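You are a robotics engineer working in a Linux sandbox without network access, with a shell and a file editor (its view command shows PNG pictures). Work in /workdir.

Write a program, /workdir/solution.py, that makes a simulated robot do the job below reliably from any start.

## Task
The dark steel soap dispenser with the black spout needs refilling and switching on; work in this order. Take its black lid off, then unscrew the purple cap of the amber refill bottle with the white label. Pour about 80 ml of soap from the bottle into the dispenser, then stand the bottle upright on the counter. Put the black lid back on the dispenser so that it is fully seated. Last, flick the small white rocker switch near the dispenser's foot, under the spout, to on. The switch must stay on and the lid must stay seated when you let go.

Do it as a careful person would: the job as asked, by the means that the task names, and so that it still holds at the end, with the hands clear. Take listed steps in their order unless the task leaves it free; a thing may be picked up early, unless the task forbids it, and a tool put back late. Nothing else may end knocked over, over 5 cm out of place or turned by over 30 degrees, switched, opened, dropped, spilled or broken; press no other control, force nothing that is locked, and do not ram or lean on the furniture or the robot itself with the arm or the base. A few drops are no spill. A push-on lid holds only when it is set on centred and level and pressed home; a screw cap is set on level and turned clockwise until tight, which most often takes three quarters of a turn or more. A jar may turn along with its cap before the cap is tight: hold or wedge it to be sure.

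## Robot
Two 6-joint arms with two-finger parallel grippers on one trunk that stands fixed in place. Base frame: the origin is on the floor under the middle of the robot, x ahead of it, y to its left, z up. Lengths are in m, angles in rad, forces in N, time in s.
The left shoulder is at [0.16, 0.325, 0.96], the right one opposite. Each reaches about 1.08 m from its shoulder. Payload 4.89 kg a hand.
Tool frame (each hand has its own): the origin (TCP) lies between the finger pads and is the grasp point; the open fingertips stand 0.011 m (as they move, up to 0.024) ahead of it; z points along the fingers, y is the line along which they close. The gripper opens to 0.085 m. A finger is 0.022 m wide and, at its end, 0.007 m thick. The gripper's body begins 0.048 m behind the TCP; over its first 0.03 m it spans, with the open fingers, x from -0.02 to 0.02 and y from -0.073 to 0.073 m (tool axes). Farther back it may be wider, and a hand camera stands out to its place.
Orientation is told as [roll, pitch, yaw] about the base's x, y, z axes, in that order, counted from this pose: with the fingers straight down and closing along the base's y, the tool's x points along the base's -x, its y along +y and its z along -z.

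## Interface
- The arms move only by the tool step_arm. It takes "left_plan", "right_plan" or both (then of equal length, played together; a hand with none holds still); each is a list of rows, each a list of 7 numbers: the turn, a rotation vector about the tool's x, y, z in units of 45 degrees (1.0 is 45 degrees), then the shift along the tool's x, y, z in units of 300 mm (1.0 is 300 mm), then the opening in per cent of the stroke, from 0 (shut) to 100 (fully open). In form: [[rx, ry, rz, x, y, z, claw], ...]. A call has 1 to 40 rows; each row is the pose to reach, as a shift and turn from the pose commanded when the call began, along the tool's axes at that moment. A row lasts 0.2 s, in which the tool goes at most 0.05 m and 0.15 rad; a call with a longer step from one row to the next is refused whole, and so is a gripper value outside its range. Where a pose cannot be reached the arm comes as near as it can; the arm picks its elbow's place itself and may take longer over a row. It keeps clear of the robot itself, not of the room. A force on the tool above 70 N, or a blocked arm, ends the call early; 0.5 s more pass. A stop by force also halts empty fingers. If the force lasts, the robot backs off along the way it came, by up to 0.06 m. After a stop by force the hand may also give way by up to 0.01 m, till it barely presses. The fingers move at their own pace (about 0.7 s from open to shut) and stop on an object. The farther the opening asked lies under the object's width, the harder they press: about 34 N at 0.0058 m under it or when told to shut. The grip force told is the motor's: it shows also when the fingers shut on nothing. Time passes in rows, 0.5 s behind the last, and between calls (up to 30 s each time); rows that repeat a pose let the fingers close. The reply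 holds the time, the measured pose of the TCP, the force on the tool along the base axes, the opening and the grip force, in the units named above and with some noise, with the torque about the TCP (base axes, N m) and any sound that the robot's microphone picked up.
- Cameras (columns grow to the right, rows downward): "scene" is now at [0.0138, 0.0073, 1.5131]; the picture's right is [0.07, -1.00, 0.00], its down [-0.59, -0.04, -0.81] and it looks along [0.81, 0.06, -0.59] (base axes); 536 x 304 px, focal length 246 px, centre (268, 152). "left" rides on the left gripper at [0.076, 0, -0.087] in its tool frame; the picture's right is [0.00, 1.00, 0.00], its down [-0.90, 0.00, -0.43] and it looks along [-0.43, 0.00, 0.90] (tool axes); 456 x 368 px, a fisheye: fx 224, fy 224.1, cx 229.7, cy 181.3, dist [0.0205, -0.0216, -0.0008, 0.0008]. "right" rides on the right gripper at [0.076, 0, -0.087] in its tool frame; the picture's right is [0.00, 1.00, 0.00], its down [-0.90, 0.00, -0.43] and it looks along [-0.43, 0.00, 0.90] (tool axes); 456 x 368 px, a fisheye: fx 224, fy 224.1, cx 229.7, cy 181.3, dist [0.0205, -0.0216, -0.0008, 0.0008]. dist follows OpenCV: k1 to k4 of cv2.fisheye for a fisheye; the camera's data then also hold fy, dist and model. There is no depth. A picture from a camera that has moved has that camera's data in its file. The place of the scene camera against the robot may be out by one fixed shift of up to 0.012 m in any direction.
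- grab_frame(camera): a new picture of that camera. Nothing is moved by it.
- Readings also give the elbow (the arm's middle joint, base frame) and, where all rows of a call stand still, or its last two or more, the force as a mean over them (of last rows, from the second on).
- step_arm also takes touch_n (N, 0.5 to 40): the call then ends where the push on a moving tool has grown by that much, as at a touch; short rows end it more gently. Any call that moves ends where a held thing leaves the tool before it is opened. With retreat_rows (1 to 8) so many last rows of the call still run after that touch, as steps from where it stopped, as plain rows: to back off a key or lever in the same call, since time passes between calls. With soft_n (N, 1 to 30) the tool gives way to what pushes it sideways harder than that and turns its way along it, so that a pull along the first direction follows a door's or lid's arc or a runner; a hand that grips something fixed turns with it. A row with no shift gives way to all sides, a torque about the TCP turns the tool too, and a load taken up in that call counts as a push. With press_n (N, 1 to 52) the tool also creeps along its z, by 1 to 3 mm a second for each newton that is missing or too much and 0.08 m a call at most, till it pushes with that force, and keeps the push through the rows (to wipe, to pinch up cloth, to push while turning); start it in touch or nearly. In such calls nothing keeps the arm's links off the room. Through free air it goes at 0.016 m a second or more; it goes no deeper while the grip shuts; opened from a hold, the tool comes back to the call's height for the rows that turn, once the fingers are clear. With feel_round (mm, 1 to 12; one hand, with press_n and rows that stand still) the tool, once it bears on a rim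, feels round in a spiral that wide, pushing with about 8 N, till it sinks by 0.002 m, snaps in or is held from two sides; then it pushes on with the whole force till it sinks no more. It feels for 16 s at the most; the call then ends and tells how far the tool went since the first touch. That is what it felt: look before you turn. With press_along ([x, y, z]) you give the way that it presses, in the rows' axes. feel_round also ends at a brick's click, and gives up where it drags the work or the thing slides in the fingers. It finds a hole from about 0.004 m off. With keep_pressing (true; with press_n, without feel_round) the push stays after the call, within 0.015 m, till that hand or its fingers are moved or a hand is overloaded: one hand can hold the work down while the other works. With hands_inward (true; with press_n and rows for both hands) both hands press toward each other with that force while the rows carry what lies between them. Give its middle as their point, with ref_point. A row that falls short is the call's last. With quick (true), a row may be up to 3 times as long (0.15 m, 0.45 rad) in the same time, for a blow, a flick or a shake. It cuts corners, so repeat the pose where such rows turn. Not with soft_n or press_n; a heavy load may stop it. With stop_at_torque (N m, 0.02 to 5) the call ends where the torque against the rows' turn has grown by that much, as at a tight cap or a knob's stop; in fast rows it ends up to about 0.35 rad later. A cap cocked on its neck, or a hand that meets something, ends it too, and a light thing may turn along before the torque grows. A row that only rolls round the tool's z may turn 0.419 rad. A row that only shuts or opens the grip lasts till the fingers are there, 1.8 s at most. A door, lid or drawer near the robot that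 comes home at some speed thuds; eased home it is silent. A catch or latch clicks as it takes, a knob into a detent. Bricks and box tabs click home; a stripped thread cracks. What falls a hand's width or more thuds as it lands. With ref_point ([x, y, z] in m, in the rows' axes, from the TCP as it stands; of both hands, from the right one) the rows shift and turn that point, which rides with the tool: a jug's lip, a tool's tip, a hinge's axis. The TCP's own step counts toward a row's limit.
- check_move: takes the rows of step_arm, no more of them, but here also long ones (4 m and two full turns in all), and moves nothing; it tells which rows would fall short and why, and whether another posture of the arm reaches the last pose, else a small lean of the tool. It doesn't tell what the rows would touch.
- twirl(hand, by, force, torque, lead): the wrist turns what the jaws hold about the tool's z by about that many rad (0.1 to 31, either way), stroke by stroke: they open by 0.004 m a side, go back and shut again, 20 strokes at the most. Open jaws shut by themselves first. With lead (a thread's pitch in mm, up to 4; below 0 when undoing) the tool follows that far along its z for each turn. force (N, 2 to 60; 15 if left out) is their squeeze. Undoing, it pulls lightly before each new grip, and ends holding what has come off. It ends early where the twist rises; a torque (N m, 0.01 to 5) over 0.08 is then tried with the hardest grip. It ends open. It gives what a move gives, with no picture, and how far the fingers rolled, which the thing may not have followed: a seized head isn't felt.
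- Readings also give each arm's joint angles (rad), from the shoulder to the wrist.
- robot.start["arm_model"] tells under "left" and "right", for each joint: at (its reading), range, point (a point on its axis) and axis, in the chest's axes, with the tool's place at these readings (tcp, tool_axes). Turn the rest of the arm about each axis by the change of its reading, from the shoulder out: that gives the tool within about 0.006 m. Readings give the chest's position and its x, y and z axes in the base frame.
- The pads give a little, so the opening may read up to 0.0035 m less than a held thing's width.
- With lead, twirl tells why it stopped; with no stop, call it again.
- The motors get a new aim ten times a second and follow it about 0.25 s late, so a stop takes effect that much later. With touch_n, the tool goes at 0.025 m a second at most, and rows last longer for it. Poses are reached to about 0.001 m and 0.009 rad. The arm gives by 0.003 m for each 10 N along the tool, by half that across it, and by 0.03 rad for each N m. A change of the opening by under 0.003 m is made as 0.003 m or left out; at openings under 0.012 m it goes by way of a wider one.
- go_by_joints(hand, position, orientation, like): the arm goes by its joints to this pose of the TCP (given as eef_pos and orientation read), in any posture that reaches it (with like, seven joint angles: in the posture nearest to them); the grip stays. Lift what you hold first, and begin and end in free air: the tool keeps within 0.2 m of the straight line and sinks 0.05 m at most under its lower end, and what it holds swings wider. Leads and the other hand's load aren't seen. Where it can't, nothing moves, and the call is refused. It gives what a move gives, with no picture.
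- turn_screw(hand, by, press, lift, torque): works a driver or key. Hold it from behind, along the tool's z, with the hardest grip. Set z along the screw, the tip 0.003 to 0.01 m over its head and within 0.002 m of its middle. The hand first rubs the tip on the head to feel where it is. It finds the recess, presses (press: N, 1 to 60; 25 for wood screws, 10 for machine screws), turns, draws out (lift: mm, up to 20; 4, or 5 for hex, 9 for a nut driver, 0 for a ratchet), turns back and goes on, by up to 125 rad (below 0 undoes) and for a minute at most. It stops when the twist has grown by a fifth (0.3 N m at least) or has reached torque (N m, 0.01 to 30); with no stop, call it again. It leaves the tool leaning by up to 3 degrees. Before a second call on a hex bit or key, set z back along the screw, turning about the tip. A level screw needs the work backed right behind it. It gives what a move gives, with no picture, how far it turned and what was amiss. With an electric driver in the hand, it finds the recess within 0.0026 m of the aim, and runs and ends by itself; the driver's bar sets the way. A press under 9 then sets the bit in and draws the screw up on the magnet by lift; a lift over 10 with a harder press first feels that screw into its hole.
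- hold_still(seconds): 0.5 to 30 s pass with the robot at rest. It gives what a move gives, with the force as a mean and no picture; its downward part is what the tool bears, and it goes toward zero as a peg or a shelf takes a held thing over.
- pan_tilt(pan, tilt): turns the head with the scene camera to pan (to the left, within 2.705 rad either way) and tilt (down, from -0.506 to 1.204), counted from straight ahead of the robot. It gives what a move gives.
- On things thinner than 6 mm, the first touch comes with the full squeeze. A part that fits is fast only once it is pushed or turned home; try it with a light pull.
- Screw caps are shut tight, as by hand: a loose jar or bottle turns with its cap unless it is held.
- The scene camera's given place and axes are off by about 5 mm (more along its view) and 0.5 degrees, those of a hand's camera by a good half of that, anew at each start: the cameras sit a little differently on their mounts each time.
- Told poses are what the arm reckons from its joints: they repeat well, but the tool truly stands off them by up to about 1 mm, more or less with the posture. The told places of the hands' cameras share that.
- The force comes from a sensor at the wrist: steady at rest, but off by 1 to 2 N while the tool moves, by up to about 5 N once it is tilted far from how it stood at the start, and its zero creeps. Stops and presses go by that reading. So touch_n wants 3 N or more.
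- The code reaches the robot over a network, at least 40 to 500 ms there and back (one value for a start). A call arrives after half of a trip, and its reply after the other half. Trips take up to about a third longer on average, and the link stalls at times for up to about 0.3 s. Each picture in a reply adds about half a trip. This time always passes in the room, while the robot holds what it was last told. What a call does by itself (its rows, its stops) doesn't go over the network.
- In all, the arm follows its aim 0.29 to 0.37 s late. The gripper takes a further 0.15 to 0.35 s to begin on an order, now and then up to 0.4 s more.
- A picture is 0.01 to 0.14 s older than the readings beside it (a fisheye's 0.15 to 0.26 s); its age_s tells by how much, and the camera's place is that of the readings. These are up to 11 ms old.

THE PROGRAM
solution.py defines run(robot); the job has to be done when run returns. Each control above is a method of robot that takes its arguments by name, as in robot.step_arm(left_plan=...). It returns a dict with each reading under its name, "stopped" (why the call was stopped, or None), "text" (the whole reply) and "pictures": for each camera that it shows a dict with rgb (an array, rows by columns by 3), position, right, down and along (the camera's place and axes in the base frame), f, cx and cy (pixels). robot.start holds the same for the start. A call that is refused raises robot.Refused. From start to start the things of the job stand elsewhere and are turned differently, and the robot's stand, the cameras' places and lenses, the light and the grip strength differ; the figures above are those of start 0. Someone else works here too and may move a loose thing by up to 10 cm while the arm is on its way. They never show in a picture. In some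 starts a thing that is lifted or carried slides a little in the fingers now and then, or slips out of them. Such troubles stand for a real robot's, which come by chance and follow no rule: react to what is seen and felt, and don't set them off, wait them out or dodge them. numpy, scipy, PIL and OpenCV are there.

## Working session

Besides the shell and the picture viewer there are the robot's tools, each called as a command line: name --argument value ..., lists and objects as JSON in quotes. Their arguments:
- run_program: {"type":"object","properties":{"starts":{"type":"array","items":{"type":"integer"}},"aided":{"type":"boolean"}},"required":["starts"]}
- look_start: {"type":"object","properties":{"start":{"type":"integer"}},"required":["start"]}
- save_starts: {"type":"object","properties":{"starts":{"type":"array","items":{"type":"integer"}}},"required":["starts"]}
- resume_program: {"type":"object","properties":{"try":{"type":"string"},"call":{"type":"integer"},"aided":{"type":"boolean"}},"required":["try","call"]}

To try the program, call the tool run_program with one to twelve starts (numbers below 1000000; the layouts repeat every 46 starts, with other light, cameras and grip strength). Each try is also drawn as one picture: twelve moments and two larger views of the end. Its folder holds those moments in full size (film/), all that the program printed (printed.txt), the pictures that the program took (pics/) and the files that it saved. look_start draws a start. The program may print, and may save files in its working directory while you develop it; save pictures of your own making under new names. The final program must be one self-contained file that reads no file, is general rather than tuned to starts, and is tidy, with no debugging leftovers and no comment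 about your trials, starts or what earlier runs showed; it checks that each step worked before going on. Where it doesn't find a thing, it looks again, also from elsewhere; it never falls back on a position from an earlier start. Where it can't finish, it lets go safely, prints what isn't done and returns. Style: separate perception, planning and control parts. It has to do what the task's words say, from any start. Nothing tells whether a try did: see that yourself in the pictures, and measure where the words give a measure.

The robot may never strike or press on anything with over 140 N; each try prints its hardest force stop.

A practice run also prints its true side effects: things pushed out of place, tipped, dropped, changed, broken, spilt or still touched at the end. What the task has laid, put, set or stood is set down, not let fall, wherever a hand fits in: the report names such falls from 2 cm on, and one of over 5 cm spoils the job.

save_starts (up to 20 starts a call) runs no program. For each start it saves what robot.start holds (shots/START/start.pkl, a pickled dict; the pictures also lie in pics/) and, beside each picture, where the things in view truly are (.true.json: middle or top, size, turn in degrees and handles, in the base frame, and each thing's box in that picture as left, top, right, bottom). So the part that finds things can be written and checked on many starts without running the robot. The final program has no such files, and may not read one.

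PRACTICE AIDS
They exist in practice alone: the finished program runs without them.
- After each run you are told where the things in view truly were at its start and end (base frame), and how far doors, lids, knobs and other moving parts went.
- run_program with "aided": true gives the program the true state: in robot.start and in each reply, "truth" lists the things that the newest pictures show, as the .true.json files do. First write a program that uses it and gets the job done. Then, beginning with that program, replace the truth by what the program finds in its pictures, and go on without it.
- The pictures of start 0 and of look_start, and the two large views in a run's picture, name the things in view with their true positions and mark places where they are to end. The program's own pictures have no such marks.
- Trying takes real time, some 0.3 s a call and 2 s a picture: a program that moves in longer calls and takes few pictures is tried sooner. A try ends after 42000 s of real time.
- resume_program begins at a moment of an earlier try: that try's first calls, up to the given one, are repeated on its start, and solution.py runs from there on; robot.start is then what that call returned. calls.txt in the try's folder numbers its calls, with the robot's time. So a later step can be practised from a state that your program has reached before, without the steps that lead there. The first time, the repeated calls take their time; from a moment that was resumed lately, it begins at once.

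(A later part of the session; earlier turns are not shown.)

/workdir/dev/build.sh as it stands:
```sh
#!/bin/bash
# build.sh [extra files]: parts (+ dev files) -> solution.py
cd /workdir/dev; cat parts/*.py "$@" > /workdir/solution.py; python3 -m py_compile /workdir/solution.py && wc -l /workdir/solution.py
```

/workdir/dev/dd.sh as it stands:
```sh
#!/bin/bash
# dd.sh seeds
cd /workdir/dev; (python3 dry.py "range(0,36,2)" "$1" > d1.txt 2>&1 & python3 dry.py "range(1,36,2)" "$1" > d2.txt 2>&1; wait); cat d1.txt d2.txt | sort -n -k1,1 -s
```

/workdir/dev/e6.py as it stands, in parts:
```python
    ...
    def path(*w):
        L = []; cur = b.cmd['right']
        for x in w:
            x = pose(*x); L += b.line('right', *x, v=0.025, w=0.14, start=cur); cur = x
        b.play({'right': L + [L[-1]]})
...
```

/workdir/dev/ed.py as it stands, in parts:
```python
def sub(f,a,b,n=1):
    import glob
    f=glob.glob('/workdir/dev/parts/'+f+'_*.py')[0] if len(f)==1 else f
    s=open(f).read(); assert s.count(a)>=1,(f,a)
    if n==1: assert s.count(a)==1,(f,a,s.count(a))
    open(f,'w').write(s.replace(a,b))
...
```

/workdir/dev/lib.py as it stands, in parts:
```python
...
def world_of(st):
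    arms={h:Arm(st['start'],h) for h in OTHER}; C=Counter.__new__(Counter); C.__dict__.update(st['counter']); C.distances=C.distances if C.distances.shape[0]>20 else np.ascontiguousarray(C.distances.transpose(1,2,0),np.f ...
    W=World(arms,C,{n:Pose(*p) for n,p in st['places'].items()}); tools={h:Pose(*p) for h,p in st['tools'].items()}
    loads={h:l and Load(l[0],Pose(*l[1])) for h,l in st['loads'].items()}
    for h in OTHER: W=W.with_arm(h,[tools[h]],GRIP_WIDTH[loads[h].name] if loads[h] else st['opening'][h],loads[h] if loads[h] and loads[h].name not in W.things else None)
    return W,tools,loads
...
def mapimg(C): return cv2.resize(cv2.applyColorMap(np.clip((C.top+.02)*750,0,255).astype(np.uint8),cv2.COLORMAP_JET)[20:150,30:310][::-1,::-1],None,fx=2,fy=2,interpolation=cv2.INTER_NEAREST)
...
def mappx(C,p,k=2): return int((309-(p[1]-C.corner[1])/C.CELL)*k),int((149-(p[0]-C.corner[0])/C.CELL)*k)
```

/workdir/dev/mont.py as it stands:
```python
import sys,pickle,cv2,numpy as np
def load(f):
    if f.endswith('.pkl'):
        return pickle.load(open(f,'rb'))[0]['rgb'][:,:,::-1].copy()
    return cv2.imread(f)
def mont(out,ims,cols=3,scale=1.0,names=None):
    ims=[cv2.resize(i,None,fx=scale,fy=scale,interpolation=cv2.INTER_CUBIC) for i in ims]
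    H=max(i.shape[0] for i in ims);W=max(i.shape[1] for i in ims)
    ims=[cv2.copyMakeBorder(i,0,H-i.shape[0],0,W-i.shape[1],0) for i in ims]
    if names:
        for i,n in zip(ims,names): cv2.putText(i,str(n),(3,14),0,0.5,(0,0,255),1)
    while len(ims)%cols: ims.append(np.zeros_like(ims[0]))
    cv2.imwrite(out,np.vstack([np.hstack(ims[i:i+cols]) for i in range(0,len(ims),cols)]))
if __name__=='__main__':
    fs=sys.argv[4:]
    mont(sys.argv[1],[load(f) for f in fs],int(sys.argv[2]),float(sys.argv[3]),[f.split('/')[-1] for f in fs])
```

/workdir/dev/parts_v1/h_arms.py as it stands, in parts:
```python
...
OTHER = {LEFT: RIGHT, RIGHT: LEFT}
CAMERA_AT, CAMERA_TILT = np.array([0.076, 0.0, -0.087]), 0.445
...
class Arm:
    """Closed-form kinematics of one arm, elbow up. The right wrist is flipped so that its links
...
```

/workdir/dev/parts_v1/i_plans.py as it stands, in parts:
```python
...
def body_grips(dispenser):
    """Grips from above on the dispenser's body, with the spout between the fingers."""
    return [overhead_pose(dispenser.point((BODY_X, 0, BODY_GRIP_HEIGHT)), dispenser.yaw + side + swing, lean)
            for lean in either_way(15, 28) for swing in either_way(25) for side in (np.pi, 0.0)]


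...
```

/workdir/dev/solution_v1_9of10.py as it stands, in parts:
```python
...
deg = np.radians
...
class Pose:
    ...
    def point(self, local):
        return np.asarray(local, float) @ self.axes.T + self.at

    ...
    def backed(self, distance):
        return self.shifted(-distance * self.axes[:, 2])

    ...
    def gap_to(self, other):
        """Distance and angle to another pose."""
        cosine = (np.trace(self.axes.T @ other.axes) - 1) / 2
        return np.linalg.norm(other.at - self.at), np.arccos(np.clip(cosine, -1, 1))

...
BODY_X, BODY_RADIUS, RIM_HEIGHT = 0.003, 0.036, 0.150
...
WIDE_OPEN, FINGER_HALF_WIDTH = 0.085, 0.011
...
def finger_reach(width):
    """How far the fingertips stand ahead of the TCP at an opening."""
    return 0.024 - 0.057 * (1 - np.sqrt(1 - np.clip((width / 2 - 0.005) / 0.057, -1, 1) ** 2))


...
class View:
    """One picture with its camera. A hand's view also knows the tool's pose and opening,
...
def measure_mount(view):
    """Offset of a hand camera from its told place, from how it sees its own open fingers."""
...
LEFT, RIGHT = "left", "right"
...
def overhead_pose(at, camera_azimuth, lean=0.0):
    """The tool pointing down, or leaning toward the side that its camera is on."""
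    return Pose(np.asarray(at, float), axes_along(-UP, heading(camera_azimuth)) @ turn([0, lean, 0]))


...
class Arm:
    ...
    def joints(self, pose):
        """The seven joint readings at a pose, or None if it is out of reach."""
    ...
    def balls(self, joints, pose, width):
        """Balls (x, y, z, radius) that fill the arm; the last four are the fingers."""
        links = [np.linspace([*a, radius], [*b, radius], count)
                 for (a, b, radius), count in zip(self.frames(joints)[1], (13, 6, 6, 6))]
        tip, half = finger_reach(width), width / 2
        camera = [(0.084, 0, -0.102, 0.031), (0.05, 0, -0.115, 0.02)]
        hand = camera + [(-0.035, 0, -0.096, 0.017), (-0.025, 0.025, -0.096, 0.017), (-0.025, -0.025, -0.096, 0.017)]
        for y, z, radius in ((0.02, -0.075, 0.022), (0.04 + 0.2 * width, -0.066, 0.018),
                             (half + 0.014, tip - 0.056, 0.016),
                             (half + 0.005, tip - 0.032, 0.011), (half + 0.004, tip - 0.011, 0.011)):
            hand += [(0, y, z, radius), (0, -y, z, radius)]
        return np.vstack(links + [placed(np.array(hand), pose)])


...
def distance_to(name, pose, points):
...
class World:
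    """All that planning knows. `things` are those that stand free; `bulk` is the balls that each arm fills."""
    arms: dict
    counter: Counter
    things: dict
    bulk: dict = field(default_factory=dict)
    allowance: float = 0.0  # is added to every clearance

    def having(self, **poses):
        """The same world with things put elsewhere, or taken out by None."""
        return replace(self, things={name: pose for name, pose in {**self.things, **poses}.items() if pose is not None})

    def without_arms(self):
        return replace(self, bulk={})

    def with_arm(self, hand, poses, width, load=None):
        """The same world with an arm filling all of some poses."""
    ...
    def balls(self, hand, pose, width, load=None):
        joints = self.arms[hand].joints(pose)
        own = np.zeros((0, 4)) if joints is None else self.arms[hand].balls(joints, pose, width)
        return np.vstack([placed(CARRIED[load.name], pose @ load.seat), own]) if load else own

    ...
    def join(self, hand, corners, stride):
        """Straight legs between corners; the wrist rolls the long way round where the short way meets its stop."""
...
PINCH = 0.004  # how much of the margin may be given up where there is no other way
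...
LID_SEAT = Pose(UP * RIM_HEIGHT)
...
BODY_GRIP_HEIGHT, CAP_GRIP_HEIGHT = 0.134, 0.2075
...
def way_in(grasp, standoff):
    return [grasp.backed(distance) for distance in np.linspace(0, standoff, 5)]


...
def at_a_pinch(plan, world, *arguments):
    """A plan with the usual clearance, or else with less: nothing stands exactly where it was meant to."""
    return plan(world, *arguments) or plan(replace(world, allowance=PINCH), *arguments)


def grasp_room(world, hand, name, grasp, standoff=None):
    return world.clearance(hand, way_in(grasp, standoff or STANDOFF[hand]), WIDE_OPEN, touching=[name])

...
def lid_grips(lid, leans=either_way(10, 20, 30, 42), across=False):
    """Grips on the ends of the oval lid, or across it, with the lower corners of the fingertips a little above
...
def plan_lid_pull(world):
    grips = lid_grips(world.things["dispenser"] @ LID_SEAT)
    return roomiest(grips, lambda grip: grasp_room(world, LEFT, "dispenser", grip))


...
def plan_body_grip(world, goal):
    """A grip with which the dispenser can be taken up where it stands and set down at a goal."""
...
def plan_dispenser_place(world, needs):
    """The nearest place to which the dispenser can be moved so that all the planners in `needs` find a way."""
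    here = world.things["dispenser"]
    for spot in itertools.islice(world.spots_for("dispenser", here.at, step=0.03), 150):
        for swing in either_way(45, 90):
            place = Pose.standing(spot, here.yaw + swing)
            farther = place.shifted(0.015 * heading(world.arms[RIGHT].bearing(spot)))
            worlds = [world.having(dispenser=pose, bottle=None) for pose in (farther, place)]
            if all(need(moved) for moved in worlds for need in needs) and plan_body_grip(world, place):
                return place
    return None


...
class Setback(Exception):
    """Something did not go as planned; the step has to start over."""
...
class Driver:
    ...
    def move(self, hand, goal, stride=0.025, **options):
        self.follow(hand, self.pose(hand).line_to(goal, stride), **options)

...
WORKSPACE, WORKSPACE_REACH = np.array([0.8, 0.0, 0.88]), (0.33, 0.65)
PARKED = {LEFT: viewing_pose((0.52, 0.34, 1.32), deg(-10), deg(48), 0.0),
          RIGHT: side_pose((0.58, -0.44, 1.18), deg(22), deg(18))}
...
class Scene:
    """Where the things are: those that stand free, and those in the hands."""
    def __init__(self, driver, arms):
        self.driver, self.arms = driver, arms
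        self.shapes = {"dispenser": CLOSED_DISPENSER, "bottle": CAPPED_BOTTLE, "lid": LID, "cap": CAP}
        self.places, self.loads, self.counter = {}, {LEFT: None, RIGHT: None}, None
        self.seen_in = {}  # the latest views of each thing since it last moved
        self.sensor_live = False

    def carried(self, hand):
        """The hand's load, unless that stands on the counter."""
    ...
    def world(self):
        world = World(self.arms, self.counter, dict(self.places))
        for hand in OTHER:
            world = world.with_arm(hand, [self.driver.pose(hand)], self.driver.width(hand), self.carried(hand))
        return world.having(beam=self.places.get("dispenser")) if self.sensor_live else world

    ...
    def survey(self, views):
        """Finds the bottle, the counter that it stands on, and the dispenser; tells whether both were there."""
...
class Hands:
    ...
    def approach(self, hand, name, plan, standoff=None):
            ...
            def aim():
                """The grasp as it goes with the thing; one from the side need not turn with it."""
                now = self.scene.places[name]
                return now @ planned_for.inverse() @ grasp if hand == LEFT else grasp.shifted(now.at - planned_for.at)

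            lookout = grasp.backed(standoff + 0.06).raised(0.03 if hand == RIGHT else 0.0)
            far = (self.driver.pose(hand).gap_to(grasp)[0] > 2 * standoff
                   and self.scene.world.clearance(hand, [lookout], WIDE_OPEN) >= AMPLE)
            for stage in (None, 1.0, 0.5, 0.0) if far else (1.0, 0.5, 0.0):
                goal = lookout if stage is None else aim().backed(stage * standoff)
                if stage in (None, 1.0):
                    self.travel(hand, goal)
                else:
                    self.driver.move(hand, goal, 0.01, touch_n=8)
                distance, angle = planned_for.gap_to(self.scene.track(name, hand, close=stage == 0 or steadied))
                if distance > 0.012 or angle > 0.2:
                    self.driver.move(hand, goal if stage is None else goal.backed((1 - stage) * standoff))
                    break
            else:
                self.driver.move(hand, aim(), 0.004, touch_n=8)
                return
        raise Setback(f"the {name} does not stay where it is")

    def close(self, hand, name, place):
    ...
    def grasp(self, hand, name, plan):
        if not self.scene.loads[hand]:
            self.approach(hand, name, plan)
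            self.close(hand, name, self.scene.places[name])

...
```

```bash
cd /workdir/dev; ./build.sh; cat ed.py; cat mkstates.py; cat dry.py
```

```text
2223 /workdir/solution.py
def sub(f,a,b,n=1):
    import glob
    f=glob.glob('/workdir/dev/parts/'+f+'_*.py')[0] if len(f)==1 else f
    s=open(f).read(); assert s.count(a)>=1,(f,a)
    if n==1: assert s.count(a)==1,(f,a,s.count(a))
    open(f,'w').write(s.replace(a,b))
def cut(f,a,b,new):
    import glob
    f=glob.glob('/workdir/dev/parts/'+f+'_*.py')[0] if len(f)==1 else f
    s=open(f).read(); i=s.index(a); j=s.index(b,i+1) if b else len(s); open(f,'w').write(s[:i]+new+s[j:])
exec(open('lib.py').read())
S=pickle.load(open('states.pkl','rb')); ims=[]
for n in range(36):
    ds=[d for d in sorted(glob.glob(f'/workdir/runs/0[23]*_start{n}')) if int(d.split('/')[-1][:3])>=23 and os.path.exists(d+'/data.pkl')]
    for d in ds[::-1]:
        R=pickle.load(open(d+'/data.pkl','rb'))
        if R['views'] and R['views'][0]['n']<8 and R['views'][0].get('step') in ('find_things','look_round',None) and len(R['views'])>=5 and R['views'][4]['camera']=='scene' and R['views'][0]['camera']=='left': break
    else: print('none',n); continue
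    views=[rview(e) for e in R['views'][:5]]
    st=S[n]; things=[(CAPPED_BOTTLE,Pose(*st['places']['bottle'])),(CLOSED_DISPENSER,Pose(*st['places']['dispenser']))]
    C=Counter(views,st['counter']['level'],things); st['counter']=dict(C.__dict__)
    im=mapimg(C)
    for _,p in things: cv2.circle(im,mappx(C,p.at),13,(255,255,255),1)
    cv2.putText(im,str(n),(4,250),0,.6,(255,255,255),1)
    ims.append(cv2.resize(im,None,fx=.55,fy=.55,interpolation=cv2.INTER_AREA))
pickle.dump(S,open('states.pkl','wb'))
while len(ims)%5: ims.append(ims[0]*0)
cv2.imwrite('/workdir/v/m.png',np.vstack([np.hstack(ims[k:k+5]) for k in range(0,len(ims),5)]))
"""dry run with perfect perception: python3 dry.py first last [nudge seeds]"""
exec(open('/workdir/dev/lib.py').read())
import traceback, types
STATES=pickle.load(open('/workdir/dev/states.pkl','rb'))
VERB=os.environ.get('V')
class Sim:
    def __init__(s,n,seed):
        st=STATES[n]; s.rng=np.random.default_rng(seed*100+n); s.out=[]; s.rows=0
        s.W,s.tools,_=world_of(st); s.C=s.W.counter
        s.true=dict(s.W.things); s.true['bottle']=Pose.standing(s.true['bottle'].at,st['byaw'])
        s.held={LEFT:None,RIGHT:None}; s.w={LEFT:WIDE_OPEN,RIGHT:WIDE_OPEN}; s.level=.034
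        s.nudge_at=int(s.rng.integers(0,9)) if seed else -1; s.napp=0; s.worst={}
        s.home=s.true['dispenser']
    def log(s,*a): s.out.append(' '.join(str(x) for x in a)); VERB and print(*a)
    def nudge(s,name):
        if any(h and h[0]==name for h in s.held.values()): return False
        W=s.job.scene.world
        for _ in range(100):
            d=s.rng.uniform(.04,.10)*heading(s.rng.uniform(0,7)); p=s.true[name].shifted(d)
            b=placed(CARRIED[name],p); others=np.vstack(list(W.bulk.values()))
            if s.C.room_at(p.at)>FOOT_RADIUS[name]+.005 and (s.C.distance(b[:,:3])[1]-b[:,3]).min()>0.0 and all((distance_to(k,q,b[:,:3])-b[:,3]).min()>.01 for k,q in s.true.items() if k!=name) and (cdist(b[:,:3],others[:,:3])-b[:,3:]-others[:,3]).min()>.02:
                s.true[name]=p; s.log(f'NUDGE {name} {np.round(d[:2],2)}')
                if name=='dispenser' and s.step!='put_dispenser_back': s.home=s.home.shifted(d)
                return True
class FDriver(Driver):
    def __init__(d,sim): d.s=sim; d.sounds=set(); d.opening=dict(sim.w); d.reading={'stopped':None,'text':'still held'}
    def call(d,*a,**k): return d.reading
    def pose(d,h): return d.s.tools[h]
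    def width(d,h): return d.s.w[h]
    def force(d,h): return np.zeros(3)
    def view(d,c): return types.SimpleNamespace(eye=d.s.tools[c].point(CAMERA_AT) if c in OTHER else None)
    def grip(d,h,o):
        d.opening[h]=o; d.s.w[h]=o
        if o>.08: d.s.held[h]=None
        return o
    def play(d,h,poses,**o):
        s=d.s; assert len(poses)<=40
        for p in poses:
            j=s.W.arms[h].joints(p)
            if j is None or s.W.arms[h].slack(j)<-.002: s.log('SHORT',h,j is None or round(s.W.arms[h].slack(j),3),[f.name for f in traceback.extract_stack()][-5:-1]); return True
            s.tools[h]=p; s.rows+=1
            if s.held[h]:
                name,seat=s.held[h]; q=p@seat
                if name in s.true or name in('lid','cap'): s.true[name]=q
                if 'touch_n' in o and (q.at[2] if q.lean<1 else q.point(ring(LID_RADII,LID_HEIGHT))[:,2].min())<s.C.level+1e-4 and poses[-1].at[2]<poses[0].at[2]:
                    s.true[name]=Pose.standing(s.C.under(q).at+(q.lean>1)*.025*unit(q.axes[:,2]*[1,1,0])+np.r_[s.rng.normal(0,.001,2),0],q.yaw); return False
            b=s.W.arms[h].balls(j,p,s.w[h]); P,r=b[:,:3],b[:,3]
            g={'clutter':(s.C.distance(P)[1]-r).min()}
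            for k,q in s.true.items():
                if not(s.held[h] and s.held[h][0]==k) and not (k=='bottle' and q.lean>.1) and not (k=='lid' and q.at[2]>1) and not(k=='cap' and q.at[2]>1): g[k]=(distance_to(k,q,P)-r)[:-4].min()
            for k,v in g.items():
                if v<-.004 and v<s.worst.get((h,k),(0,))[0]: s.worst[h,k]=(round(float(v),3),s.step,[f.name for f in traceback.extract_stack() if f.name not in('play','follow','move','try_travel','travel')][-1])
        return True
class FScene(Scene):
    def view(c,camera,target): return c.driver.view(camera)
    def search(c,name,views,middle,reach): return Match(c.driver.s.true[name],.8,1) if name in c.driver.s.true and c.driver.s.true[name].at[2]<.9 else Match(Pose(middle),0,0)
    def fit_standing(c,name,views,guess,*a,**k): return c.search(name,views,guess.at,0)
    def track(c,name,hand,close=False):
        s=c.driver.s; t=s.true[name]
        if name=='lid' and abs(wrap(t.yaw-c.places[name].yaw))>2: t=s.true[name]=t.turned(UP*np.pi)
        c.places[name]=c.counter.under(Pose.standing(t.at+s.rng.normal(0,.0007,3),0 if name in('bottle','cap') else t.yaw+s.rng.normal(0,.005))); c.seen_in[name]=[c.driver.view(hand)]; return c.places[name]
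    def check_load(c,h): return c.loads[h]
class FHands(Hands):
    def approach(h,hand,name,*a,**k):
        s=h.driver.s; s.napp+=1
        if s.napp>s.nudge_at>=0 and s.nudge(name): s.nudge_at=-1
        return Hands.approach(h,hand,name,*a,**k)
    def close(h,hand,name,place):
        s=h.driver.s; h.driver.opening[hand]=0; s.w[hand]=GRIP_WIDTH[name]
        if name not in s.true: s.true[name]=place
        s.held[hand]=(name,s.tools[hand].inverse()@s.true[name])
        h.scene.loads[hand]=Load(name,s.tools[hand].inverse()@place)
    def bear_down(h,*a): pass
    def lay_aside(h,hand,*a,**k):
        s=h.driver.s
        if os.environ.get('DROP') and not hasattr(s,'dropped') and h.scene.loads[hand].name=='lid':
            s.dropped=True; d=s.true['dispenser']
            while True:
                p=Pose.standing(d.at+s.rng.uniform(.08,.28)*heading(deg(s.rng.uniform(20,230))),s.rng.uniform(0,7))
                if s.C.room_at(p.at)>.03 and all(distance_to(k,q,p.at[None])[0]>.036 for k,q in s.true.items() if k!='lid'): break
            s.true['lid']=p; s.held[hand]=None; s.w[hand]=0; s.log('NUDGE-drop',p.at[:2].round(2),round(float(s.C.room_at(p.at)),3)); raise Setback('dropped')
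        Hands.lay_aside(h,hand,*a,**k)
    def set_down(h,hand,place):
        was=h.driver.s.true[h.scene.loads[hand].name]; Hands.set_down(h,hand,place); n=h.scene.loads[hand].name
        if n in('bottle','dispenser') or VERB: t=h.driver.s.true[n]; h.driver.s.log(f'{n[0]}({100*np.linalg.norm((t.at-was.at)[:2]):.0f},{57.3*wrap(t.yaw-was.yaw):.0f})' if not VERB else f'set {n} {t.at}')
class FJob(Job):
    def __init__(j,sim):
        Driver_,Scene_,Hands_=Driver,Scene,Hands; G=globals()
        G.update(Driver=lambda r:FDriver(sim),Scene=FScene,Hands=FHands)
        try: Job.__init__(j,types.SimpleNamespace(start=STATES[0]['start']))
        finally: G.update(Driver=Driver_,Scene=Scene_,Hands=Hands_)
        j.s=sim; sim.job=j; j.scene.arms=sim.W.arms
    def find_things(j):
        "find"
        j.scene.counter=j.s.C
        for k,p in j.s.W.things.items(): j.scene.put(k,p)
        j.home=j.left_at=j.scene.places['dispenser']; j.bottle_home=j.scene.places['bottle'].at
    def press_lid(j,offset):
        g=j.scene.places['dispenser']@LID_SEAT@j.scene.loads[LEFT].seat.inverse(); require(j.driver.pose(LEFT).gap_to(g)[0]<.04,'not over'); j.driver.move(LEFT,g); j.s.true.pop('lid'); j.s.held[LEFT]=None; return True
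    def poke_switch(j,poke,*a,**k): j.driver.move(RIGHT,poke.ready(j.scene.places['dispenser'])); j.switched=True; j.s.log(f'poke{57.3*poke.angle:.0f}'); return True
    def right_bottle(j,pour):
        if j.tilt_reached: j.s.level=.007
        Job.right_bottle(j,pour)
    def steps(j):
        def wrapped(step):
            def g():
                j.s.step=step.__name__; j.s.log('|'+step.__name__[:4]); t0=time.process_time()
                try: step()
                except Exception as e:
                    j.s.log('SETBACK',str(e).replace('there is ','') if isinstance(e,Setback) else traceback.format_exc()[-500:],[f.name for f in traceback.extract_tb(e.__traceback__)][-4:-1:2]); j.s.bad=j.s.bad or (j.scene.world,dict(j.s.tools),dict(j.scene.loads),j); raise
                if time.process_time()-t0>8: j.s.log(f'{time.process_time()-t0:.0f}s')
            g.__doc__=step.__doc__; return g
        return [wrapped(s) for s in Job.steps(j)]
def shows_inside(view,bottle): return abs(wrap(azimuth_of(view.eye-bottle.at)-SIM.true['bottle'].yaw-deg(270)))>deg(72)
def measure_level(sightings,highest): return SIM.level,(5. if SIM.level>.01 else 1.)
def is_capped(*a): return False
def is_upturned(*a):
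    first=not hasattr(SIM,'turned'); SIM.turned=True
    if first and os.environ.get('FLIP'): SIM.log('NUDGE-flip'); return True
    return False
_Job=Job
def dry(n,seed=0,allowed=2):
    global SIM,SETBACKS_ALLOWED,print
    SIM=Sim(n,seed); SIM.bad=None; SETBACKS_ALLOWED=allowed
    src=open('/workdir/dev/parts/l_job.py').read(); ns={**globals(),'Job':lambda r:FJob(SIM),'print':lambda t:SIM.log('FAILED')}
    exec(src[src.index('def run(robot)'):],ns); ns['run'](None)
    d=SIM.true['dispenser'].gap_to(SIM.home)
    if d[0]>.02 or d[1]>.2: SIM.log('AWAY',np.round(d,2))
    return SIM
if __name__=='__main__' and len(sys.argv)>1:
    quiet=os.environ.get('Q')
    for seed in eval(sys.argv[2]) if len(sys.argv)>2 else [0]:
        for n in eval(sys.argv[1]):
            s=dry(n,seed); t=' '.join(s.out)
            if not quiet or s.worst or any(k in t for k in('FAILED','SHORT','AWAY','0s')) or t.count('SETBACK')>t.count('NUDGE'): print(n,seed,s.rows,t.replace('|find |take','')[:int(quiet or 420)],s.worst or '',flush=True)
```

```bash
cd /workdir/dev; cat > y2.py <<'E'
exec(open('ed.py').read())
sub('h','''        hand = camera + [(-0.035, 0, -0.096, 0.017), (-0.025, 0.025, -0.096, 0.017), (-0.025, -0.025, -0.096, 0.017)]
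''','''        palm = [(-0.035, 0, -0.096, 0.017), (-0.025, 0.025, -0.096, 0.017), (-0.025, -0.025, -0.096, 0.017)]
        inner_link = np.linspace((0.013, -0.083), (half + 0.008, tip - 0.051), 5)[2:]
        hand = camera + palm + [(x, side * y, z, 0.009) for x in (-0.012, 0.012) for side in (-1, 1)
                                for y, z in inner_link]
''')
sub('h','''    allowance: float = 0.0  # is added to every clearance
''','''    allowance: float = 0.0  # is added to every clearance
    barred: tuple = ()  # grasps on the way to which a hand has met something
''')
sub('i','''    return plan(world, *arguments) or plan(replace(world, allowance=PINCH), *arguments)


def grasp_room(world, hand, name, grasp, standoff=None):
''','''    tight = replace(world, allowance=PINCH)
    worlds = [world, tight] + ([replace(tight, barred=())] if world.barred else [])
    return next(filter(None, (plan(world, *arguments) for world in worlds)), None)


def grasp_room(world, hand, name, grasp, standoff=None):
    if any(np.less(grasp.gap_to(pose), (0.012, 0.1)).all() for pose in world.barred):
        return -1.0
''')
sub('k','''        self.sensor_live = False

''','''        self.barred, self.sensor_live = [], False

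''')
sub('k','World(self.arms, self.counter, dict(self.places))','World(self.arms, self.counter, dict(self.places), barred=tuple(self.barred))')
sub('k','''                    self.driver.move(hand, goal, 0.01, touch_n=8)
''','''                    self.feel_in(hand, aim(), stage * standoff, 0.01)
''')
sub('k','''                self.driver.move(hand, aim(), 0.004, touch_n=8)
                return
        raise Setback(f"the {name} does not stay where it is")
''','''                self.feel_in(hand, aim(), 0.0, 0.004)
                return
        raise Setback(f"the {name} does not stay where it is")

    def feel_in(self, hand, grasp, short, stride):
        """Goes to some way short of a grasp. If the hand meets something, another grasp is taken next time."""
        try:
            self.driver.move(hand, grasp.backed(short), stride, touch_n=8)
        except Setback:
            self.scene.barred.append(grasp)
            raise
''')
E
python3 y2.py; ./build.sh; python3 y1.py | head -0; sed -i 's/\[-15:\]/[-27:]/' y1.py; python3 y1.py | grep -v pad; cat lib.py; python3 -c "
import pickle;S=pickle.load(open('states.pkl','rb'));print(S[0].keys(), S[0]['start'].keys(), S[0]['start']['chest position'], S[20]['start']['chest position'])"; ls ../runs/038_start41/pics | head -12; cat ../runs/038_start41/pics/005_left.json
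```

```text
2239 /workdir/solution.py
tool [0.89083574 0.17225051 1.03830558] lean 27.863095428926318 cam az 86.5202974132079 63.0
0 [ 18.   6. 163.] [30. 55. 76. 71. 73. 50. 43. 37. 43. 35. 30. 44. 40. 35. 32. 22. 16. 36.
 39. 34. 51. 22. 35.  9. 15.  3.  2.]
0.016 [ 11.   3. 149.] [16. 41. 62. 57. 60. 37. 29. 23. 29. 22. 21. 32. 25. 22. 17.  9.  7. 21.
 25. 23. 37. 13. 22.  5.  4.  1. -0.]
0.025 [  7.   1. 141.] [10. 33. 54. 49. 52. 29. 21. 16. 21. 16. 16. 23. 18. 17.  9.  2.  7. 14.
 17. 17. 29. 11. 15.  3.  2.  0. -1.]
0.0325 [  4.  -0. 135.] [ 5. 26. 48. 42. 47. 22. 14. 10. 15. 12. 11. 16. 12. 14.  3. -2.  9.  7.
 11. 13. 23. 11. 11.  2.  1.  0. -1.]
import sys,glob,pickle,os,time
sys.path.insert(0,'/workdir/dev')
from mont import mont
for _f in sorted(glob.glob('/workdir/dev/parts/*.py')): exec(compile(open(_f).read(),_f,'exec'))
np.set_printoptions(precision=4, suppress=True, linewidth=200)
def data():
    out={}
    for f in sorted(glob.glob('/workdir/runs/01[12]_start*/data.pkl')):
        out[int(f.split('start')[1].split('/')[0])]={k:v for k,v in pickle.load(open(f,'rb')).items() if isinstance(v,dict)}
    return out
def mkview(e,mount=np.zeros(3)):
    if e['pic'].get('model')!='fisheye': return View(e['pic'])
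    return View(e['pic'],Pose(*e['pose']),e['width'],mount)
def tdisp(T):
    d=T['sensor soap dispenser']; sp=np.radians(d['yaw']-90)
    c=np.array(d['centre'])-0.0375*heading(sp)
    if 'dispenser lid' in T and np.linalg.norm(c[:2]-T['dispenser lid']['centre'][:2])<.002: c=(c+T['dispenser lid']['centre'])/2
    c[2]=0.875; return Pose.standing(c,sp)
def tbot(T):
    c=np.array(T['soap refill bottle']['centre']); c[2]-=0.099; return Pose.standing(c)
def overlay(v,P,box=None,k=4,pad=12,col=(0,0,255),gain=1.0):
    uv=v.project(P) if P.shape[-1]==3 else P
    if box is None:
        lo=np.maximum(uv.min(0)-pad,0).astype(int); hi=np.minimum(uv.max(0)+pad,v.rgb.shape[1::-1]).astype(int)
    else: lo,hi=np.array(box[:2]),np.array(box[2:])
    im=(255*(v.rgb[lo[1]:hi[1],lo[0]:hi[0],::-1]/255.)**(1/gain)).astype(np.uint8)
    im=cv2.resize(im,None,fx=k,fy=k,interpolation=cv2.INTER_CUBIC)
    for u in uv: cv2.circle(im,tuple(np.round((u-lo+0.5)*k-0.5).astype(int).tolist()),1,col,-1)
    return im
def rundir(tag): return sorted(glob.glob(f'/workdir/runs/*{tag}'))[-1]
def rec(tag): return pickle.load(open(rundir(tag)+'/data.pkl','rb'))
def rview(e): return View(e['pic'],Pose(*e['tool']),e['width'],e['mount']) if e['tool'] else View(e['pic'])
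def world_of(st):
    arms={h:Arm(st['start'],h) for h in OTHER}; C=Counter.__new__(Counter); C.__dict__.update(st['counter']); C.distances=C.distances if C.distances.shape[0]>20 else np.ascontiguousarray(C.distances.transpose(1,2,0),np.float32)
    W=World(arms,C,{n:Pose(*p) for n,p in st['places'].items()}); tools={h:Pose(*p) for h,p in st['tools'].items()}
    loads={h:l and Load(l[0],Pose(*l[1])) for h,l in st['loads'].items()}
    for h in OTHER: W=W.with_arm(h,[tools[h]],GRIP_WIDTH[loads[h].name] if loads[h] else st['opening'][h],loads[h] if loads[h] and loads[h].name not in W.things else None)
    return W,tools,loads
def why(W,hand,pose,width,load=None,touching=()):
    j=W.arms[hand].joints(pose)
    if j is None: return 'unreachable'
    b=W.balls(hand,pose,width,load); P,r=b[:,:3],b[:,3]; top,cl=W.counter.distance(P)-r
    g={'top':top,'clutter':cl,**{n:(distance_to(n,p,P)-r)[:-4 if n in touching else None] for n,p in W.things.items()}}
    o=W.bulk.get(OTHER[hand],())
    if len(o): g['other']=(cdist(P,o[:,:3])-r[:,None]-o[:,3]).min(axis=1)-.005
    return {'slack':round(float(W.arms[hand].slack(j)),3),**{k:(round(float(v.min()),3),int(v.argmin())) for k,v in g.items()}}
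def mapimg(C): return cv2.resize(cv2.applyColorMap(np.clip((C.top+.02)*750,0,255).astype(np.uint8),cv2.COLORMAP_JET)[20:150,30:310][::-1,::-1],None,fx=2,fy=2,interpolation=cv2.INTER_NEAREST)
def show(R,idx,size=(456,368),cols=4,out='/workdir/v/m.png',gain=1.4,draw=True):
    ims=[]
    for i in idx:
        e=R['views'][i]; v=rview(e); im=(255*(v.rgb[...,::-1]/255.)**(1/gain)).astype(np.uint8); im=cv2.resize(im,None,fx=2,fy=2,interpolation=cv2.INTER_CUBIC)
        for kind,name,at,axes in e.get('tags',[]) if draw else []:
            P,_,_={'lid':LID,'cap':CAP,'bottle':OPEN_BOTTLE,'dispenser':OPEN_DISPENSER}[name].edges(Pose(at,axes),v.eye,.006)
            for u in v.project(P): cv2.circle(im,tuple(np.round(u*2+.5).astype(int).tolist()),2,(0,0,255),-1)
        im=cv2.resize(im,size,interpolation=cv2.INTER_AREA); cv2.putText(im,str(i),(4,16),0,.6,(0,255,0),2); ims.append(im)
    while len(ims)%cols: ims.append(ims[0]*0)
    cv2.imwrite(out,np.vstack([np.hstack(ims[k:k+cols]) for k in range(0,len(ims),cols)]))
_NM = {'dispenser': 'sensor soap dispenser', 'bottle': 'soap refill bottle', 'lid': 'dispenser lid', 'cap': 'bottle cap'}
def true(e,name):
    t=e['truth'].get(_NM[name]); c=np.array(t['centre'],float)
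    if name=='dispenser':
        yaw=np.radians(t['yaw']-90); c=c-0.0375*heading(yaw); c[2]-=0.086; return Pose.standing(c,yaw)
    return Pose.standing(c-UP*{'bottle':0.099,'lid':0.007,'cap':0.008}[name],np.radians(t.get('yaw',0)-90))
def unwrap(v,p,top=.09,r=.033,step=.0002,n=220):
    a=azimuth_of(v.eye-p.at); z=np.arange(top,-.005,-step); ang=a+deg(np.linspace(-80,80,n))
    Wl=np.stack(np.broadcast_arrays(r*np.cos(ang),r*np.sin(ang),z[:,None]),-1)
    im=sample(v.rgb,v.project(p.point(Wl)),cv2.INTER_CUBIC)[...,::-1]; im=(255*(im/255.)**(1/1.4)).astype(np.uint8).copy()
    for h in range(0,int(top*1000),10): y=int((top-h/1000)/step); cv2.line(im,(0,y),(6,y),(0,255,0)); cv2.putText(im,str(h),(8,y+4),0,.35,(0,255,0))
    return im
def state(R,step): return [s for n,name,s in R['states'] if name==step][0]
def mappx(C,p,k=2): return int((309-(p[1]-C.corner[1])/C.CELL)*k),int((149-(p[0]-C.corner[0])/C.CELL)*k)
dict_keys(['start', 'mounts', 'opening', 'places', 'loads', 'counter', 'shapes', 'live', 'job', 'tools', 'byaw']) dict_keys(['chest position', 'arm_model']) [-0.0, 0.0001, 0.9599] [-0.0001, 0.0001, 0.9601]
000_left.json
000_left.png
000_right.json
000_right.png
000_scene.json
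000_scene.png
006_left.json
006_left.png
009_left.json
009_left.png
011_right.json
011_right.pngException ignored on flushing sys.stdout:
BrokenPipeError: [Errno 32] Broken pipe
cat: ../runs/038_start41/pics/005_left.json: No such file or directory
```

```bash
cd /workdir/dev; sed -i 's/(x, side \* y, z, 0.009) for x in/(x, side * y, z, 0.01) for x in/' parts/h_arms.py; ./build.sh; cat > y3.py <<'E'
exec(open('lib.py').read())
import json,types
S=pickle.load(open('states.pkl','rb')); ims=[]
BYAW={36:-101,37:-19,38:78,39:-40,40:-163,41:-160,42:108,43:160,44:-93,45:95}
Ct=np.column_stack([[0,1,0],[-np.cos(.445),0,-np.sin(.445)],[-np.sin(.445),0,np.cos(.445)]])
print({n:round(float(np.degrees(S[n]['byaw']))) for n in (2,3,4,11,15,16)})
for n in range(36,46):
    d=sorted(glob.glob(f'/workdir/runs/03[78]_start{n}'))[0]
    fs=[f for f in sorted(glob.glob(d+'/pics/*.json')) if not os.path.basename(f).startswith('000')][:5]
    tools=dict(PARKED); views=[]
    class D:
        def pose(s,h): return tools[h]
        def width(s,h): return WIDE_OPEN
        def view(s,c):
            p=json.load(open(f)); p['rgb']=cv2.imread(f[:-4]+'png')[...,::-1].copy()
            if c=='scene': return View(p)
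            U,_,V=np.linalg.svd(np.column_stack([p['right'],p['down'],p['along']])@Ct.T); R=U@V
            t=tools[c]=Pose(np.array(p['position'])-R@CAMERA_AT,R)
            return View(p,t,WIDE_OPEN,measure_mount(View(p,t,WIDE_OPEN)))
    sc=Scene(D(),{h:Arm(S[0]['start'],h) for h in OTHER})
    for f in fs: views.append(sc.view(f[:-5].split('_')[-1],WORKSPACE))
    ok=sc.survey(views); print(n,ok,{k:(p.at.round(3),round(np.degrees(p.yaw))) for k,p in sc.places.items()})
    S[n]={**S[0],'places':{k:(p.at,p.axes) for k,p in sc.places.items()},'counter':dict(sc.counter.__dict__),'byaw':deg(BYAW[n])}
    C=sc.counter; im=mapimg(C)
    for p in sc.places.values(): cv2.circle(im,mappx(C,p.at),13,(255,255,255),1)
    cv2.putText(im,str(n),(4,250),0,.6,(255,255,255),1); ims.append(cv2.resize(im,None,fx=.55,fy=.55,interpolation=cv2.INTER_AREA))
pickle.dump(S,open('states.pkl','wb'))
cv2.imwrite('/workdir/v/m.png',np.vstack([np.hstack(ims[k:k+5]) for k in range(0,len(ims),5)]))
E
python3 y3.py; sed -i 's/range(0,36,2)/range(0,46,2)/; s/range(1,36,2)/range(1,46,2)/' dd.sh; time Q=400 timeout 500 ./dd.sh "[0,1]"
```

```text
2239 /workdir/solution.py
{2: 5, 3: 177, 4: 176, 11: -154, 15: -133, 16: -115}
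36 True {'bottle': (array([ 0.81 , -0.343,  0.874]), 0), 'dispenser': (array([0.712, 0.089, 0.874]), 71)}
37 True {'bottle': (array([ 0.764, -0.037,  0.875]), 0), 'dispenser': (array([0.696, 0.148, 0.875]), 7)}
38 True {'bottle': (array([ 0.757, -0.02 ,  0.875]), 0), 'dispenser': (array([0.812, 0.203, 0.875]), -112)}
39 True {'bottle': (array([ 0.715, -0.236,  0.874]), 0), 'dispenser': (array([0.845, 0.118, 0.874]), 168)}
40 True {'bottle': (array([ 0.723, -0.01 ,  0.874]), 0), 'dispenser': (array([0.799, 0.298, 0.874]), -92)}
41 True {'bottle': (array([ 0.931, -0.155,  0.877]), 0), 'dispenser': (array([0.888, 0.154, 0.877]), 61)}
42 True {'bottle': (array([ 0.719, -0.167,  0.869]), 0), 'dispenser': (array([0.71 , 0.096, 0.869]), 129)}
43 True {'bottle': (array([ 0.827, -0.341,  0.877]), 0), 'dispenser': (array([ 0.8  , -0.078,  0.877]), 67)}
44 True {'bottle': (array([ 0.702, -0.076,  0.875]), 0), 'dispenser': (array([0.893, 0.198, 0.875]), -125)}
45 True {'bottle': (array([0.816, 0.022, 0.875]), 0), 'dispenser': (array([0.897, 0.177, 0.875]), 122)}
real	8m20.005s
user	0m0.003s
sys	0m0.004s
```

```bash
cd /workdir/dev; cat d1.txt d2.txt; ps aux | grep dry.py | head; pkill -f dry.py; time V= timeout 200 python3 dry.py "[41]" "[0]"
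```

```text
43 0 834  d(0,45) 172s |unsc d(3,-0) b(30,23) 12s |pour b(17,-21) |seat |swit poke65 |put_ d(3,-30) AWAY [0.   0.26] 
agent    12704  0.0  0.0   4320  2644 ?        S    01:15   0:00 grep dry.py
41 0 813  |unsc b(26,17) |pour b(19,11) |seat |swit d(0,-120) poke-65 |put_ d(0,120) 
real	0m4.338s
user	0m4.281s
sys	0m0.220s
```

```bash
cd /workdir/dev; cat > y4.py <<'E'
exec(open('lib.py').read())
S=pickle.load(open('states.pkl','rb'))
for n in range(46):
    W,tools,_=world_of(S[n]); W=W.without_arms().having(bottle=None); t=time.time()
    g=plan_lid_pull(W); d=W.things['dispenser']
    rooms=[grasp_room(W,LEFT,'dispenser',x) for x in lid_grips(d@LID_SEAT)]
    r=[bool(f(W)) for f in (plan_steadying,plan_pour,plan_twist_place)]
    if not all(r) or max(rooms)<.009: print(n,r,round(time.time()-t,1),np.round(np.maximum(rooms,-.01)*1000).astype(int).tolist())
E
timeout 500 python3 y4.py
```

```text
4 [True, False, True] 0.2 [-10, -10, 6, -10, -10, 9, 6, -10, -10, 36, 6, -10, -10, 18, 5, -10, -10, 0]
5 [False, False, True] 0.1 [11, 11, 31, -10, -10, 31, 37, 6, 6, 36, 34, -10, -10, 18, 22, -10, -10, 0]
10 [False, False, True] 0.1 [5, 5, 3, 0, 0, 3, 2, 1, 1, 2, 1, -10, -10, 1, 8, -10, -10, 0]
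24 [False, False, True] 0.1 [6, 6, 18, 2, 2, 18, 37, -10, -10, 36, 34, -10, -10, 18, 23, -10, -10, 0]
25 [False, False, True] 0.1 [-10, -10, -10, 4, 4, -10, -10, 32, 12, -10, -10, 36, 2, -10, -10, 17, -2, -10]
26 [False, True, True] 0.7 [0, 0, 1, 6, 6, 1, 1, 5, 5, 1, 1, 5, 5, 1, 1, 5, 5, 0]
43 [False, True, False] 0.7 [-10, -10, -10, -10, -10, -10, -10, -10, -10, -10, -10, -10, -10, -10, 0, -10, -10, 0]
44 [False, False, True] 0.1 [-10, -10, 2, -10, -10, 2, 9, -10, -10, 9, 29, -10, -10, 18, 22, -10, -10, 0]
45 [False, False, True] 0.2 [-10, -10, 1, -10, -10, 1, 37, -10, -10, 36, 34, -10, -10, 18, 29, -10, -10, 0]
```

```bash
cd /workdir/dev; sed 's#/workdir/dev/parts/#/workdir/dev/parts_v1/#' lib.py > lib_v1.py; sed 's/lib.py/lib_v1.py/; s/if not all(r) or max(rooms)<.009/if n in (4,5,10,24,25,26,43,44,45)/' y4.py > y5.py; python3 y5.py; (timeout 400 python3 dry.py "[26,10,44,24,4]" "[0]" > d1.txt 2>&1 &) ; sed "s/lib.py/lib_v1.py/; s#/workdir/dev/parts/#/workdir/dev/parts_v1/#" dry.py > dry_v1.py; time timeout 400 python3 dry_v1.py "[43,26,10,44]" "[0]"; sleep 100; cat d1.txt
```

```text
4 [True, False, True] 0.2 [-10, -10, 6, -10, -10, 9, 6, -10, -10, 36, 6, -10, -10, 18, 5, -10, -10, 0]
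5 [False, False, True] 0.1 [11, 11, 31, -10, -10, 31, 40, 6, 6, 36, 38, -10, -10, 18, 22, -10, -10, 0]
10 [False, False, True] 0.2 [5, 5, 3, 0, 0, 3, 2, 1, 1, 2, 1, -10, -10, 1, 8, -10, -10, 0]
24 [False, False, True] 0.2 [6, 6, 18, 2, 2, 18, 39, -10, -10, 36, 38, -10, -10, 18, 23, -10, -10, 0]
25 [False, False, True] 0.2 [-10, -10, -10, 4, 4, -10, -10, 32, 12, -10, -10, 39, 2, -10, -10, 17, -2, -10]
26 [False, True, True] 0.9 [0, 0, 1, 6, 6, 1, 1, 5, 5, 1, 1, 5, 5, 1, 1, 5, 5, 0]
43 [False, True, False] 0.9 [-10, -10, -10, -10, -10, -10, -10, -10, -10, -10, -10, -10, -10, -10, 0, -10, -10, 0]
44 [False, False, True] 0.1 [-10, -10, 2, -10, -10, 2, 9, -10, -10, 9, 29, -10, -10, 18, 22, -10, -10, 0]
45 [False, False, True] 0.2 [-10, -10, 1, -10, -10, 1, 40, -10, -10, 36, 38, -10, -10, 18, 31, -10, -10, 0]
43 0 719  d(3,45) 10s |unsc b(30,23) |pour b(17,-21) |seat |swit poke65 |put_ d(3,-45) 
26 0 866  d(0,45) |unsc d(3,-1) b(38,27) 10s |pour b(32,-29) |seat |swit poke65 |put_ d(3,-44) 
10 0 781  d(7,0) |unsc b(33,22) |pour b(61,-28) |seat |swit poke-65 |put_ d(7,-1) 
44 0 937  d(3,45) b(13,-10) |unsc b(22,14) |pour b(37,-29) |seat |swit poke-58 |put_ d(3,-45) 
26 0 909  d(0,-45) |unsc d(3,-0) b(39,27) 15s |pour b(31,-28) |seat |swit d(0,-60) poke-72 |put_ d(3,105) 
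10 0 747  d(7,0) |unsc b(33,22) |pour b(59,-43) |seat |swit poke-65 |put_ d(7,-1) 
44 0 937  d(3,-45) b(16,-3) |unsc b(12,-54) b(10,1) |pour b(10,-10) |seat |swit poke58 |put_ d(3,45) 
24 0 874  d(3,45) |unsc b(34,23) |pour b(58,-43) |seat |swit poke-58 |put_ d(3,-45) 
4 0 813  d(4,44) b(13,-9) |unsc b(37,27) |pour b(46,-10) |seat |swit poke58 |put_ d(4,-45) 
real	0m33.202s
user	0m32.447s
sys	0m0.186s
```

```bash
cd /workdir/dev; cat > y6.py <<'E'
exec(open('ed.py').read())
sub('i','''            if all(need(moved) for moved in worlds for need in needs) and plan_body_grip(world, place):''','''            if plan_body_grip(world, place) and all(need(moved) for moved in worlds for need in needs):''')
E
python3 y6.py; cat > y7.py <<'E'
exec(open('lib.py').read())
S=pickle.load(open('states.pkl','rb')); arm=Arm(S[0]['start'],LEFT)
def boxd(q,lo,hi): return np.linalg.norm(np.maximum(np.maximum(np.array(lo)-q,q-np.array(hi)),0),axis=1).min()
j=arm.joints(PARKED[LEFT])
for lean in (0,15,28,42,55):
  for away in (1,-1):
    row=[]
    for swing in (0,25,40,50,65):
      for cam in (1,-1):
        side=np.pi if away*cam>0 else 0
        g=overhead_pose((BODY_X,0,BODY_GRIP_HEIGHT),side+deg(swing),cam*deg(lean)); pad=1; body=1
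        for w,ps in ((0.072,[g]),(WIDE_OPEN,way_in(g,.065))):
            tip=finger_reach(w)
            pts=np.array([(x,s*y,z) for s in (-1,1) for x in np.linspace(-.011,.011,5) for y in (w/2,w/2+.008) for z in np.linspace(tip-.045,tip,10)])
            for p in ps:
                q=p.point(pts); pad=min(pad,boxd(q,(0.031,-0.0166,0.1526),(0.1074,0.0166,0.1715)),boxd(q,(0.034,-.0143,.118),(.041,.0143,.157)))
                if w==WIDE_OPEN: b=arm.balls(j,p,w)[-27:-4]; body=min(body,(distance_to('dispenser',Pose(np.zeros(3)),b[:,:3])-b[:,3]).min())
        row.append(f'{swing}{"+" if cam>0 else "-"}:{1000*pad:.0f}/{1000*body:.0f}')
    print(lean,'away' if away>0 else 'spout',' '.join(row))
E
python3 y7.py; time timeout 500 python3 dry.py "[43,42,40,38,36]" "[0,1]"
```

```text
0 away 0+:26/9 0-:26/9 25+:12/9 25-:12/9 40+:4/4 40-:4/4 50+:0/-3 50-:0/-3 65+:0/-7 65-:0/-7
0 spout 0+:26/9 0-:26/9 25+:12/9 25-:12/9 40+:4/4 40-:4/4 50+:0/-3 50-:0/-3 65+:0/-7 65-:0/-7
15 away 0+:22/9 0-:22/8 25+:8/3 25-:8/3 40+:0/-3 40-:0/-3 50+:0/-10 50-:0/-10 65+:0/-10 65-:0/-10
15 spout 0+:27/9 0-:27/9 25+:13/9 25-:13/9 40+:4/9 40-:4/9 50+:0/5 50-:0/5 65+:0/-4 65-:0/-4
28 away 0+:20/6 0-:20/-11 25+:6/-4 25-:6/-4 40+:0/-8 40-:0/-8 50+:0/-12 50-:0/-12 65+:0/-13 65-:0/-13
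28 spout 0+:26/9 0-:26/9 25+:11/9 25-:11/9 40+:3/9 40-:3/9 50+:0/9 50-:0/9 65+:0/3 65-:0/3
42 away 0+:20/-7 0-:20/-6 25+:1/-10 25-:1/-10 40+:0/-10 40-:0/-10 50+:0/-16 50-:0/-16 65+:0/-16 65-:0/-16
42 spout 0+:25/9 0-:25/9 25+:11/9 25-:11/9 40+:2/9 40-:2/9 50+:0/9 50-:0/9 65+:0/9 65-:0/9
55 away 0+:20/-17 0-:20/-16 25+:0/-17 25-:0/-17 40+:0/-18 40-:0/-18 50+:0/-18 50-:0/-18 65+:0/-16 65-:0/-16
55 spout 0+:25/9 0-:25/9 25+:11/9 25-:11/9 40+:1/9 40-:1/9 50+:0/9 50-:0/9 65+:0/9 65-:0/9
43 0 834  d(0,45) 11s |unsc d(3,-0) b(30,23) |pour b(17,-21) |seat |swit poke65 |put_ d(3,-30) AWAY [0.   0.26] 
42 0 625  |unsc b(7,6) |pour b(17,-17) |seat |swit poke65 |put_ 
40 0 682  b(9,-6) |unsc b(17,9) |pour b(38,-30) |seat |swit d(0,15) poke-58 |put_ d(0,-15) 
38 0 638  |unsc b(6,3) |pour b(33,-10) |seat |swit poke-65 |put_ 
36 0 812  |unsc b(18,-46) b(11,8) |pour b(32,-32) |seat |swit d(0,45) poke65 |put_ d(0,-46) 
43 1 844  d(0,45) 11s |unsc d(3,1) b(30,23) |pour b(18,-21) |seat |swit poke58 |put_ NUDGE dispenser [-0.07 -0.02] d(7,-31) AWAY [0.   0.26] 
42 1 673  NUDGE dispenser [-0.01 -0.05] |unsc b(8,6) |pour b(12,-15) |seat |swit poke65 |put_ 
40 1 937  b(8,-6) |unsc b(17,9) |pour b(38,-30) |seat NUDGE lid [0.05 0.01] SETBACK no room to reach the lid ['grasp', 'approach'] |seat d(0,45) |swit d(0,-15) poke-65 |put_ d(0,-30) 
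38 1 644  |unsc b(5,3) |pour b(33,-10) |seat |swit NUDGE dispenser [-0.03  0.08] poke-58 |put_ 
36 1 815  |unsc b(18,-46) b(11,8) |pour b(33,-32) |seat |swit d(0,45) poke65 |put_ d(0,-45) 
real	1m0.038s
user	0m59.908s
sys	0m0.127s
```

```bash
cd /workdir/dev; sed -i 's/for lean in either_way(15, 28) for swing in either_way(25)/for lean in either_way(15, 28, 42) for swing in either_way(25)/' parts/i_plans.py; ./build.sh; time Q=400 ./dd.sh "[0,1,2]"
```

```text
2239 /workdir/solution.py
25 0 809  d(12,-45) 10s |unsc b(34,22) |pour b(62,-46) |seat |swit poke-65 |put_ d(13,45) 
44 2 987  d(3,-45) b(16,-3) |unsc b(12,-54) b(10,1) |pour b(10,-10) |seat |swit NUDGE dispenser [0.09 0.02] d(4,-30) poke65 |put_ d(4,60) AWAY [0.06 0.26] 
real	4m38.217s
user	8m59.155s
sys	0m0.612s
```

```bash
cd /workdir/dev; ./build.sh wrap.py
```

```text
2359 /workdir/solution.py
```

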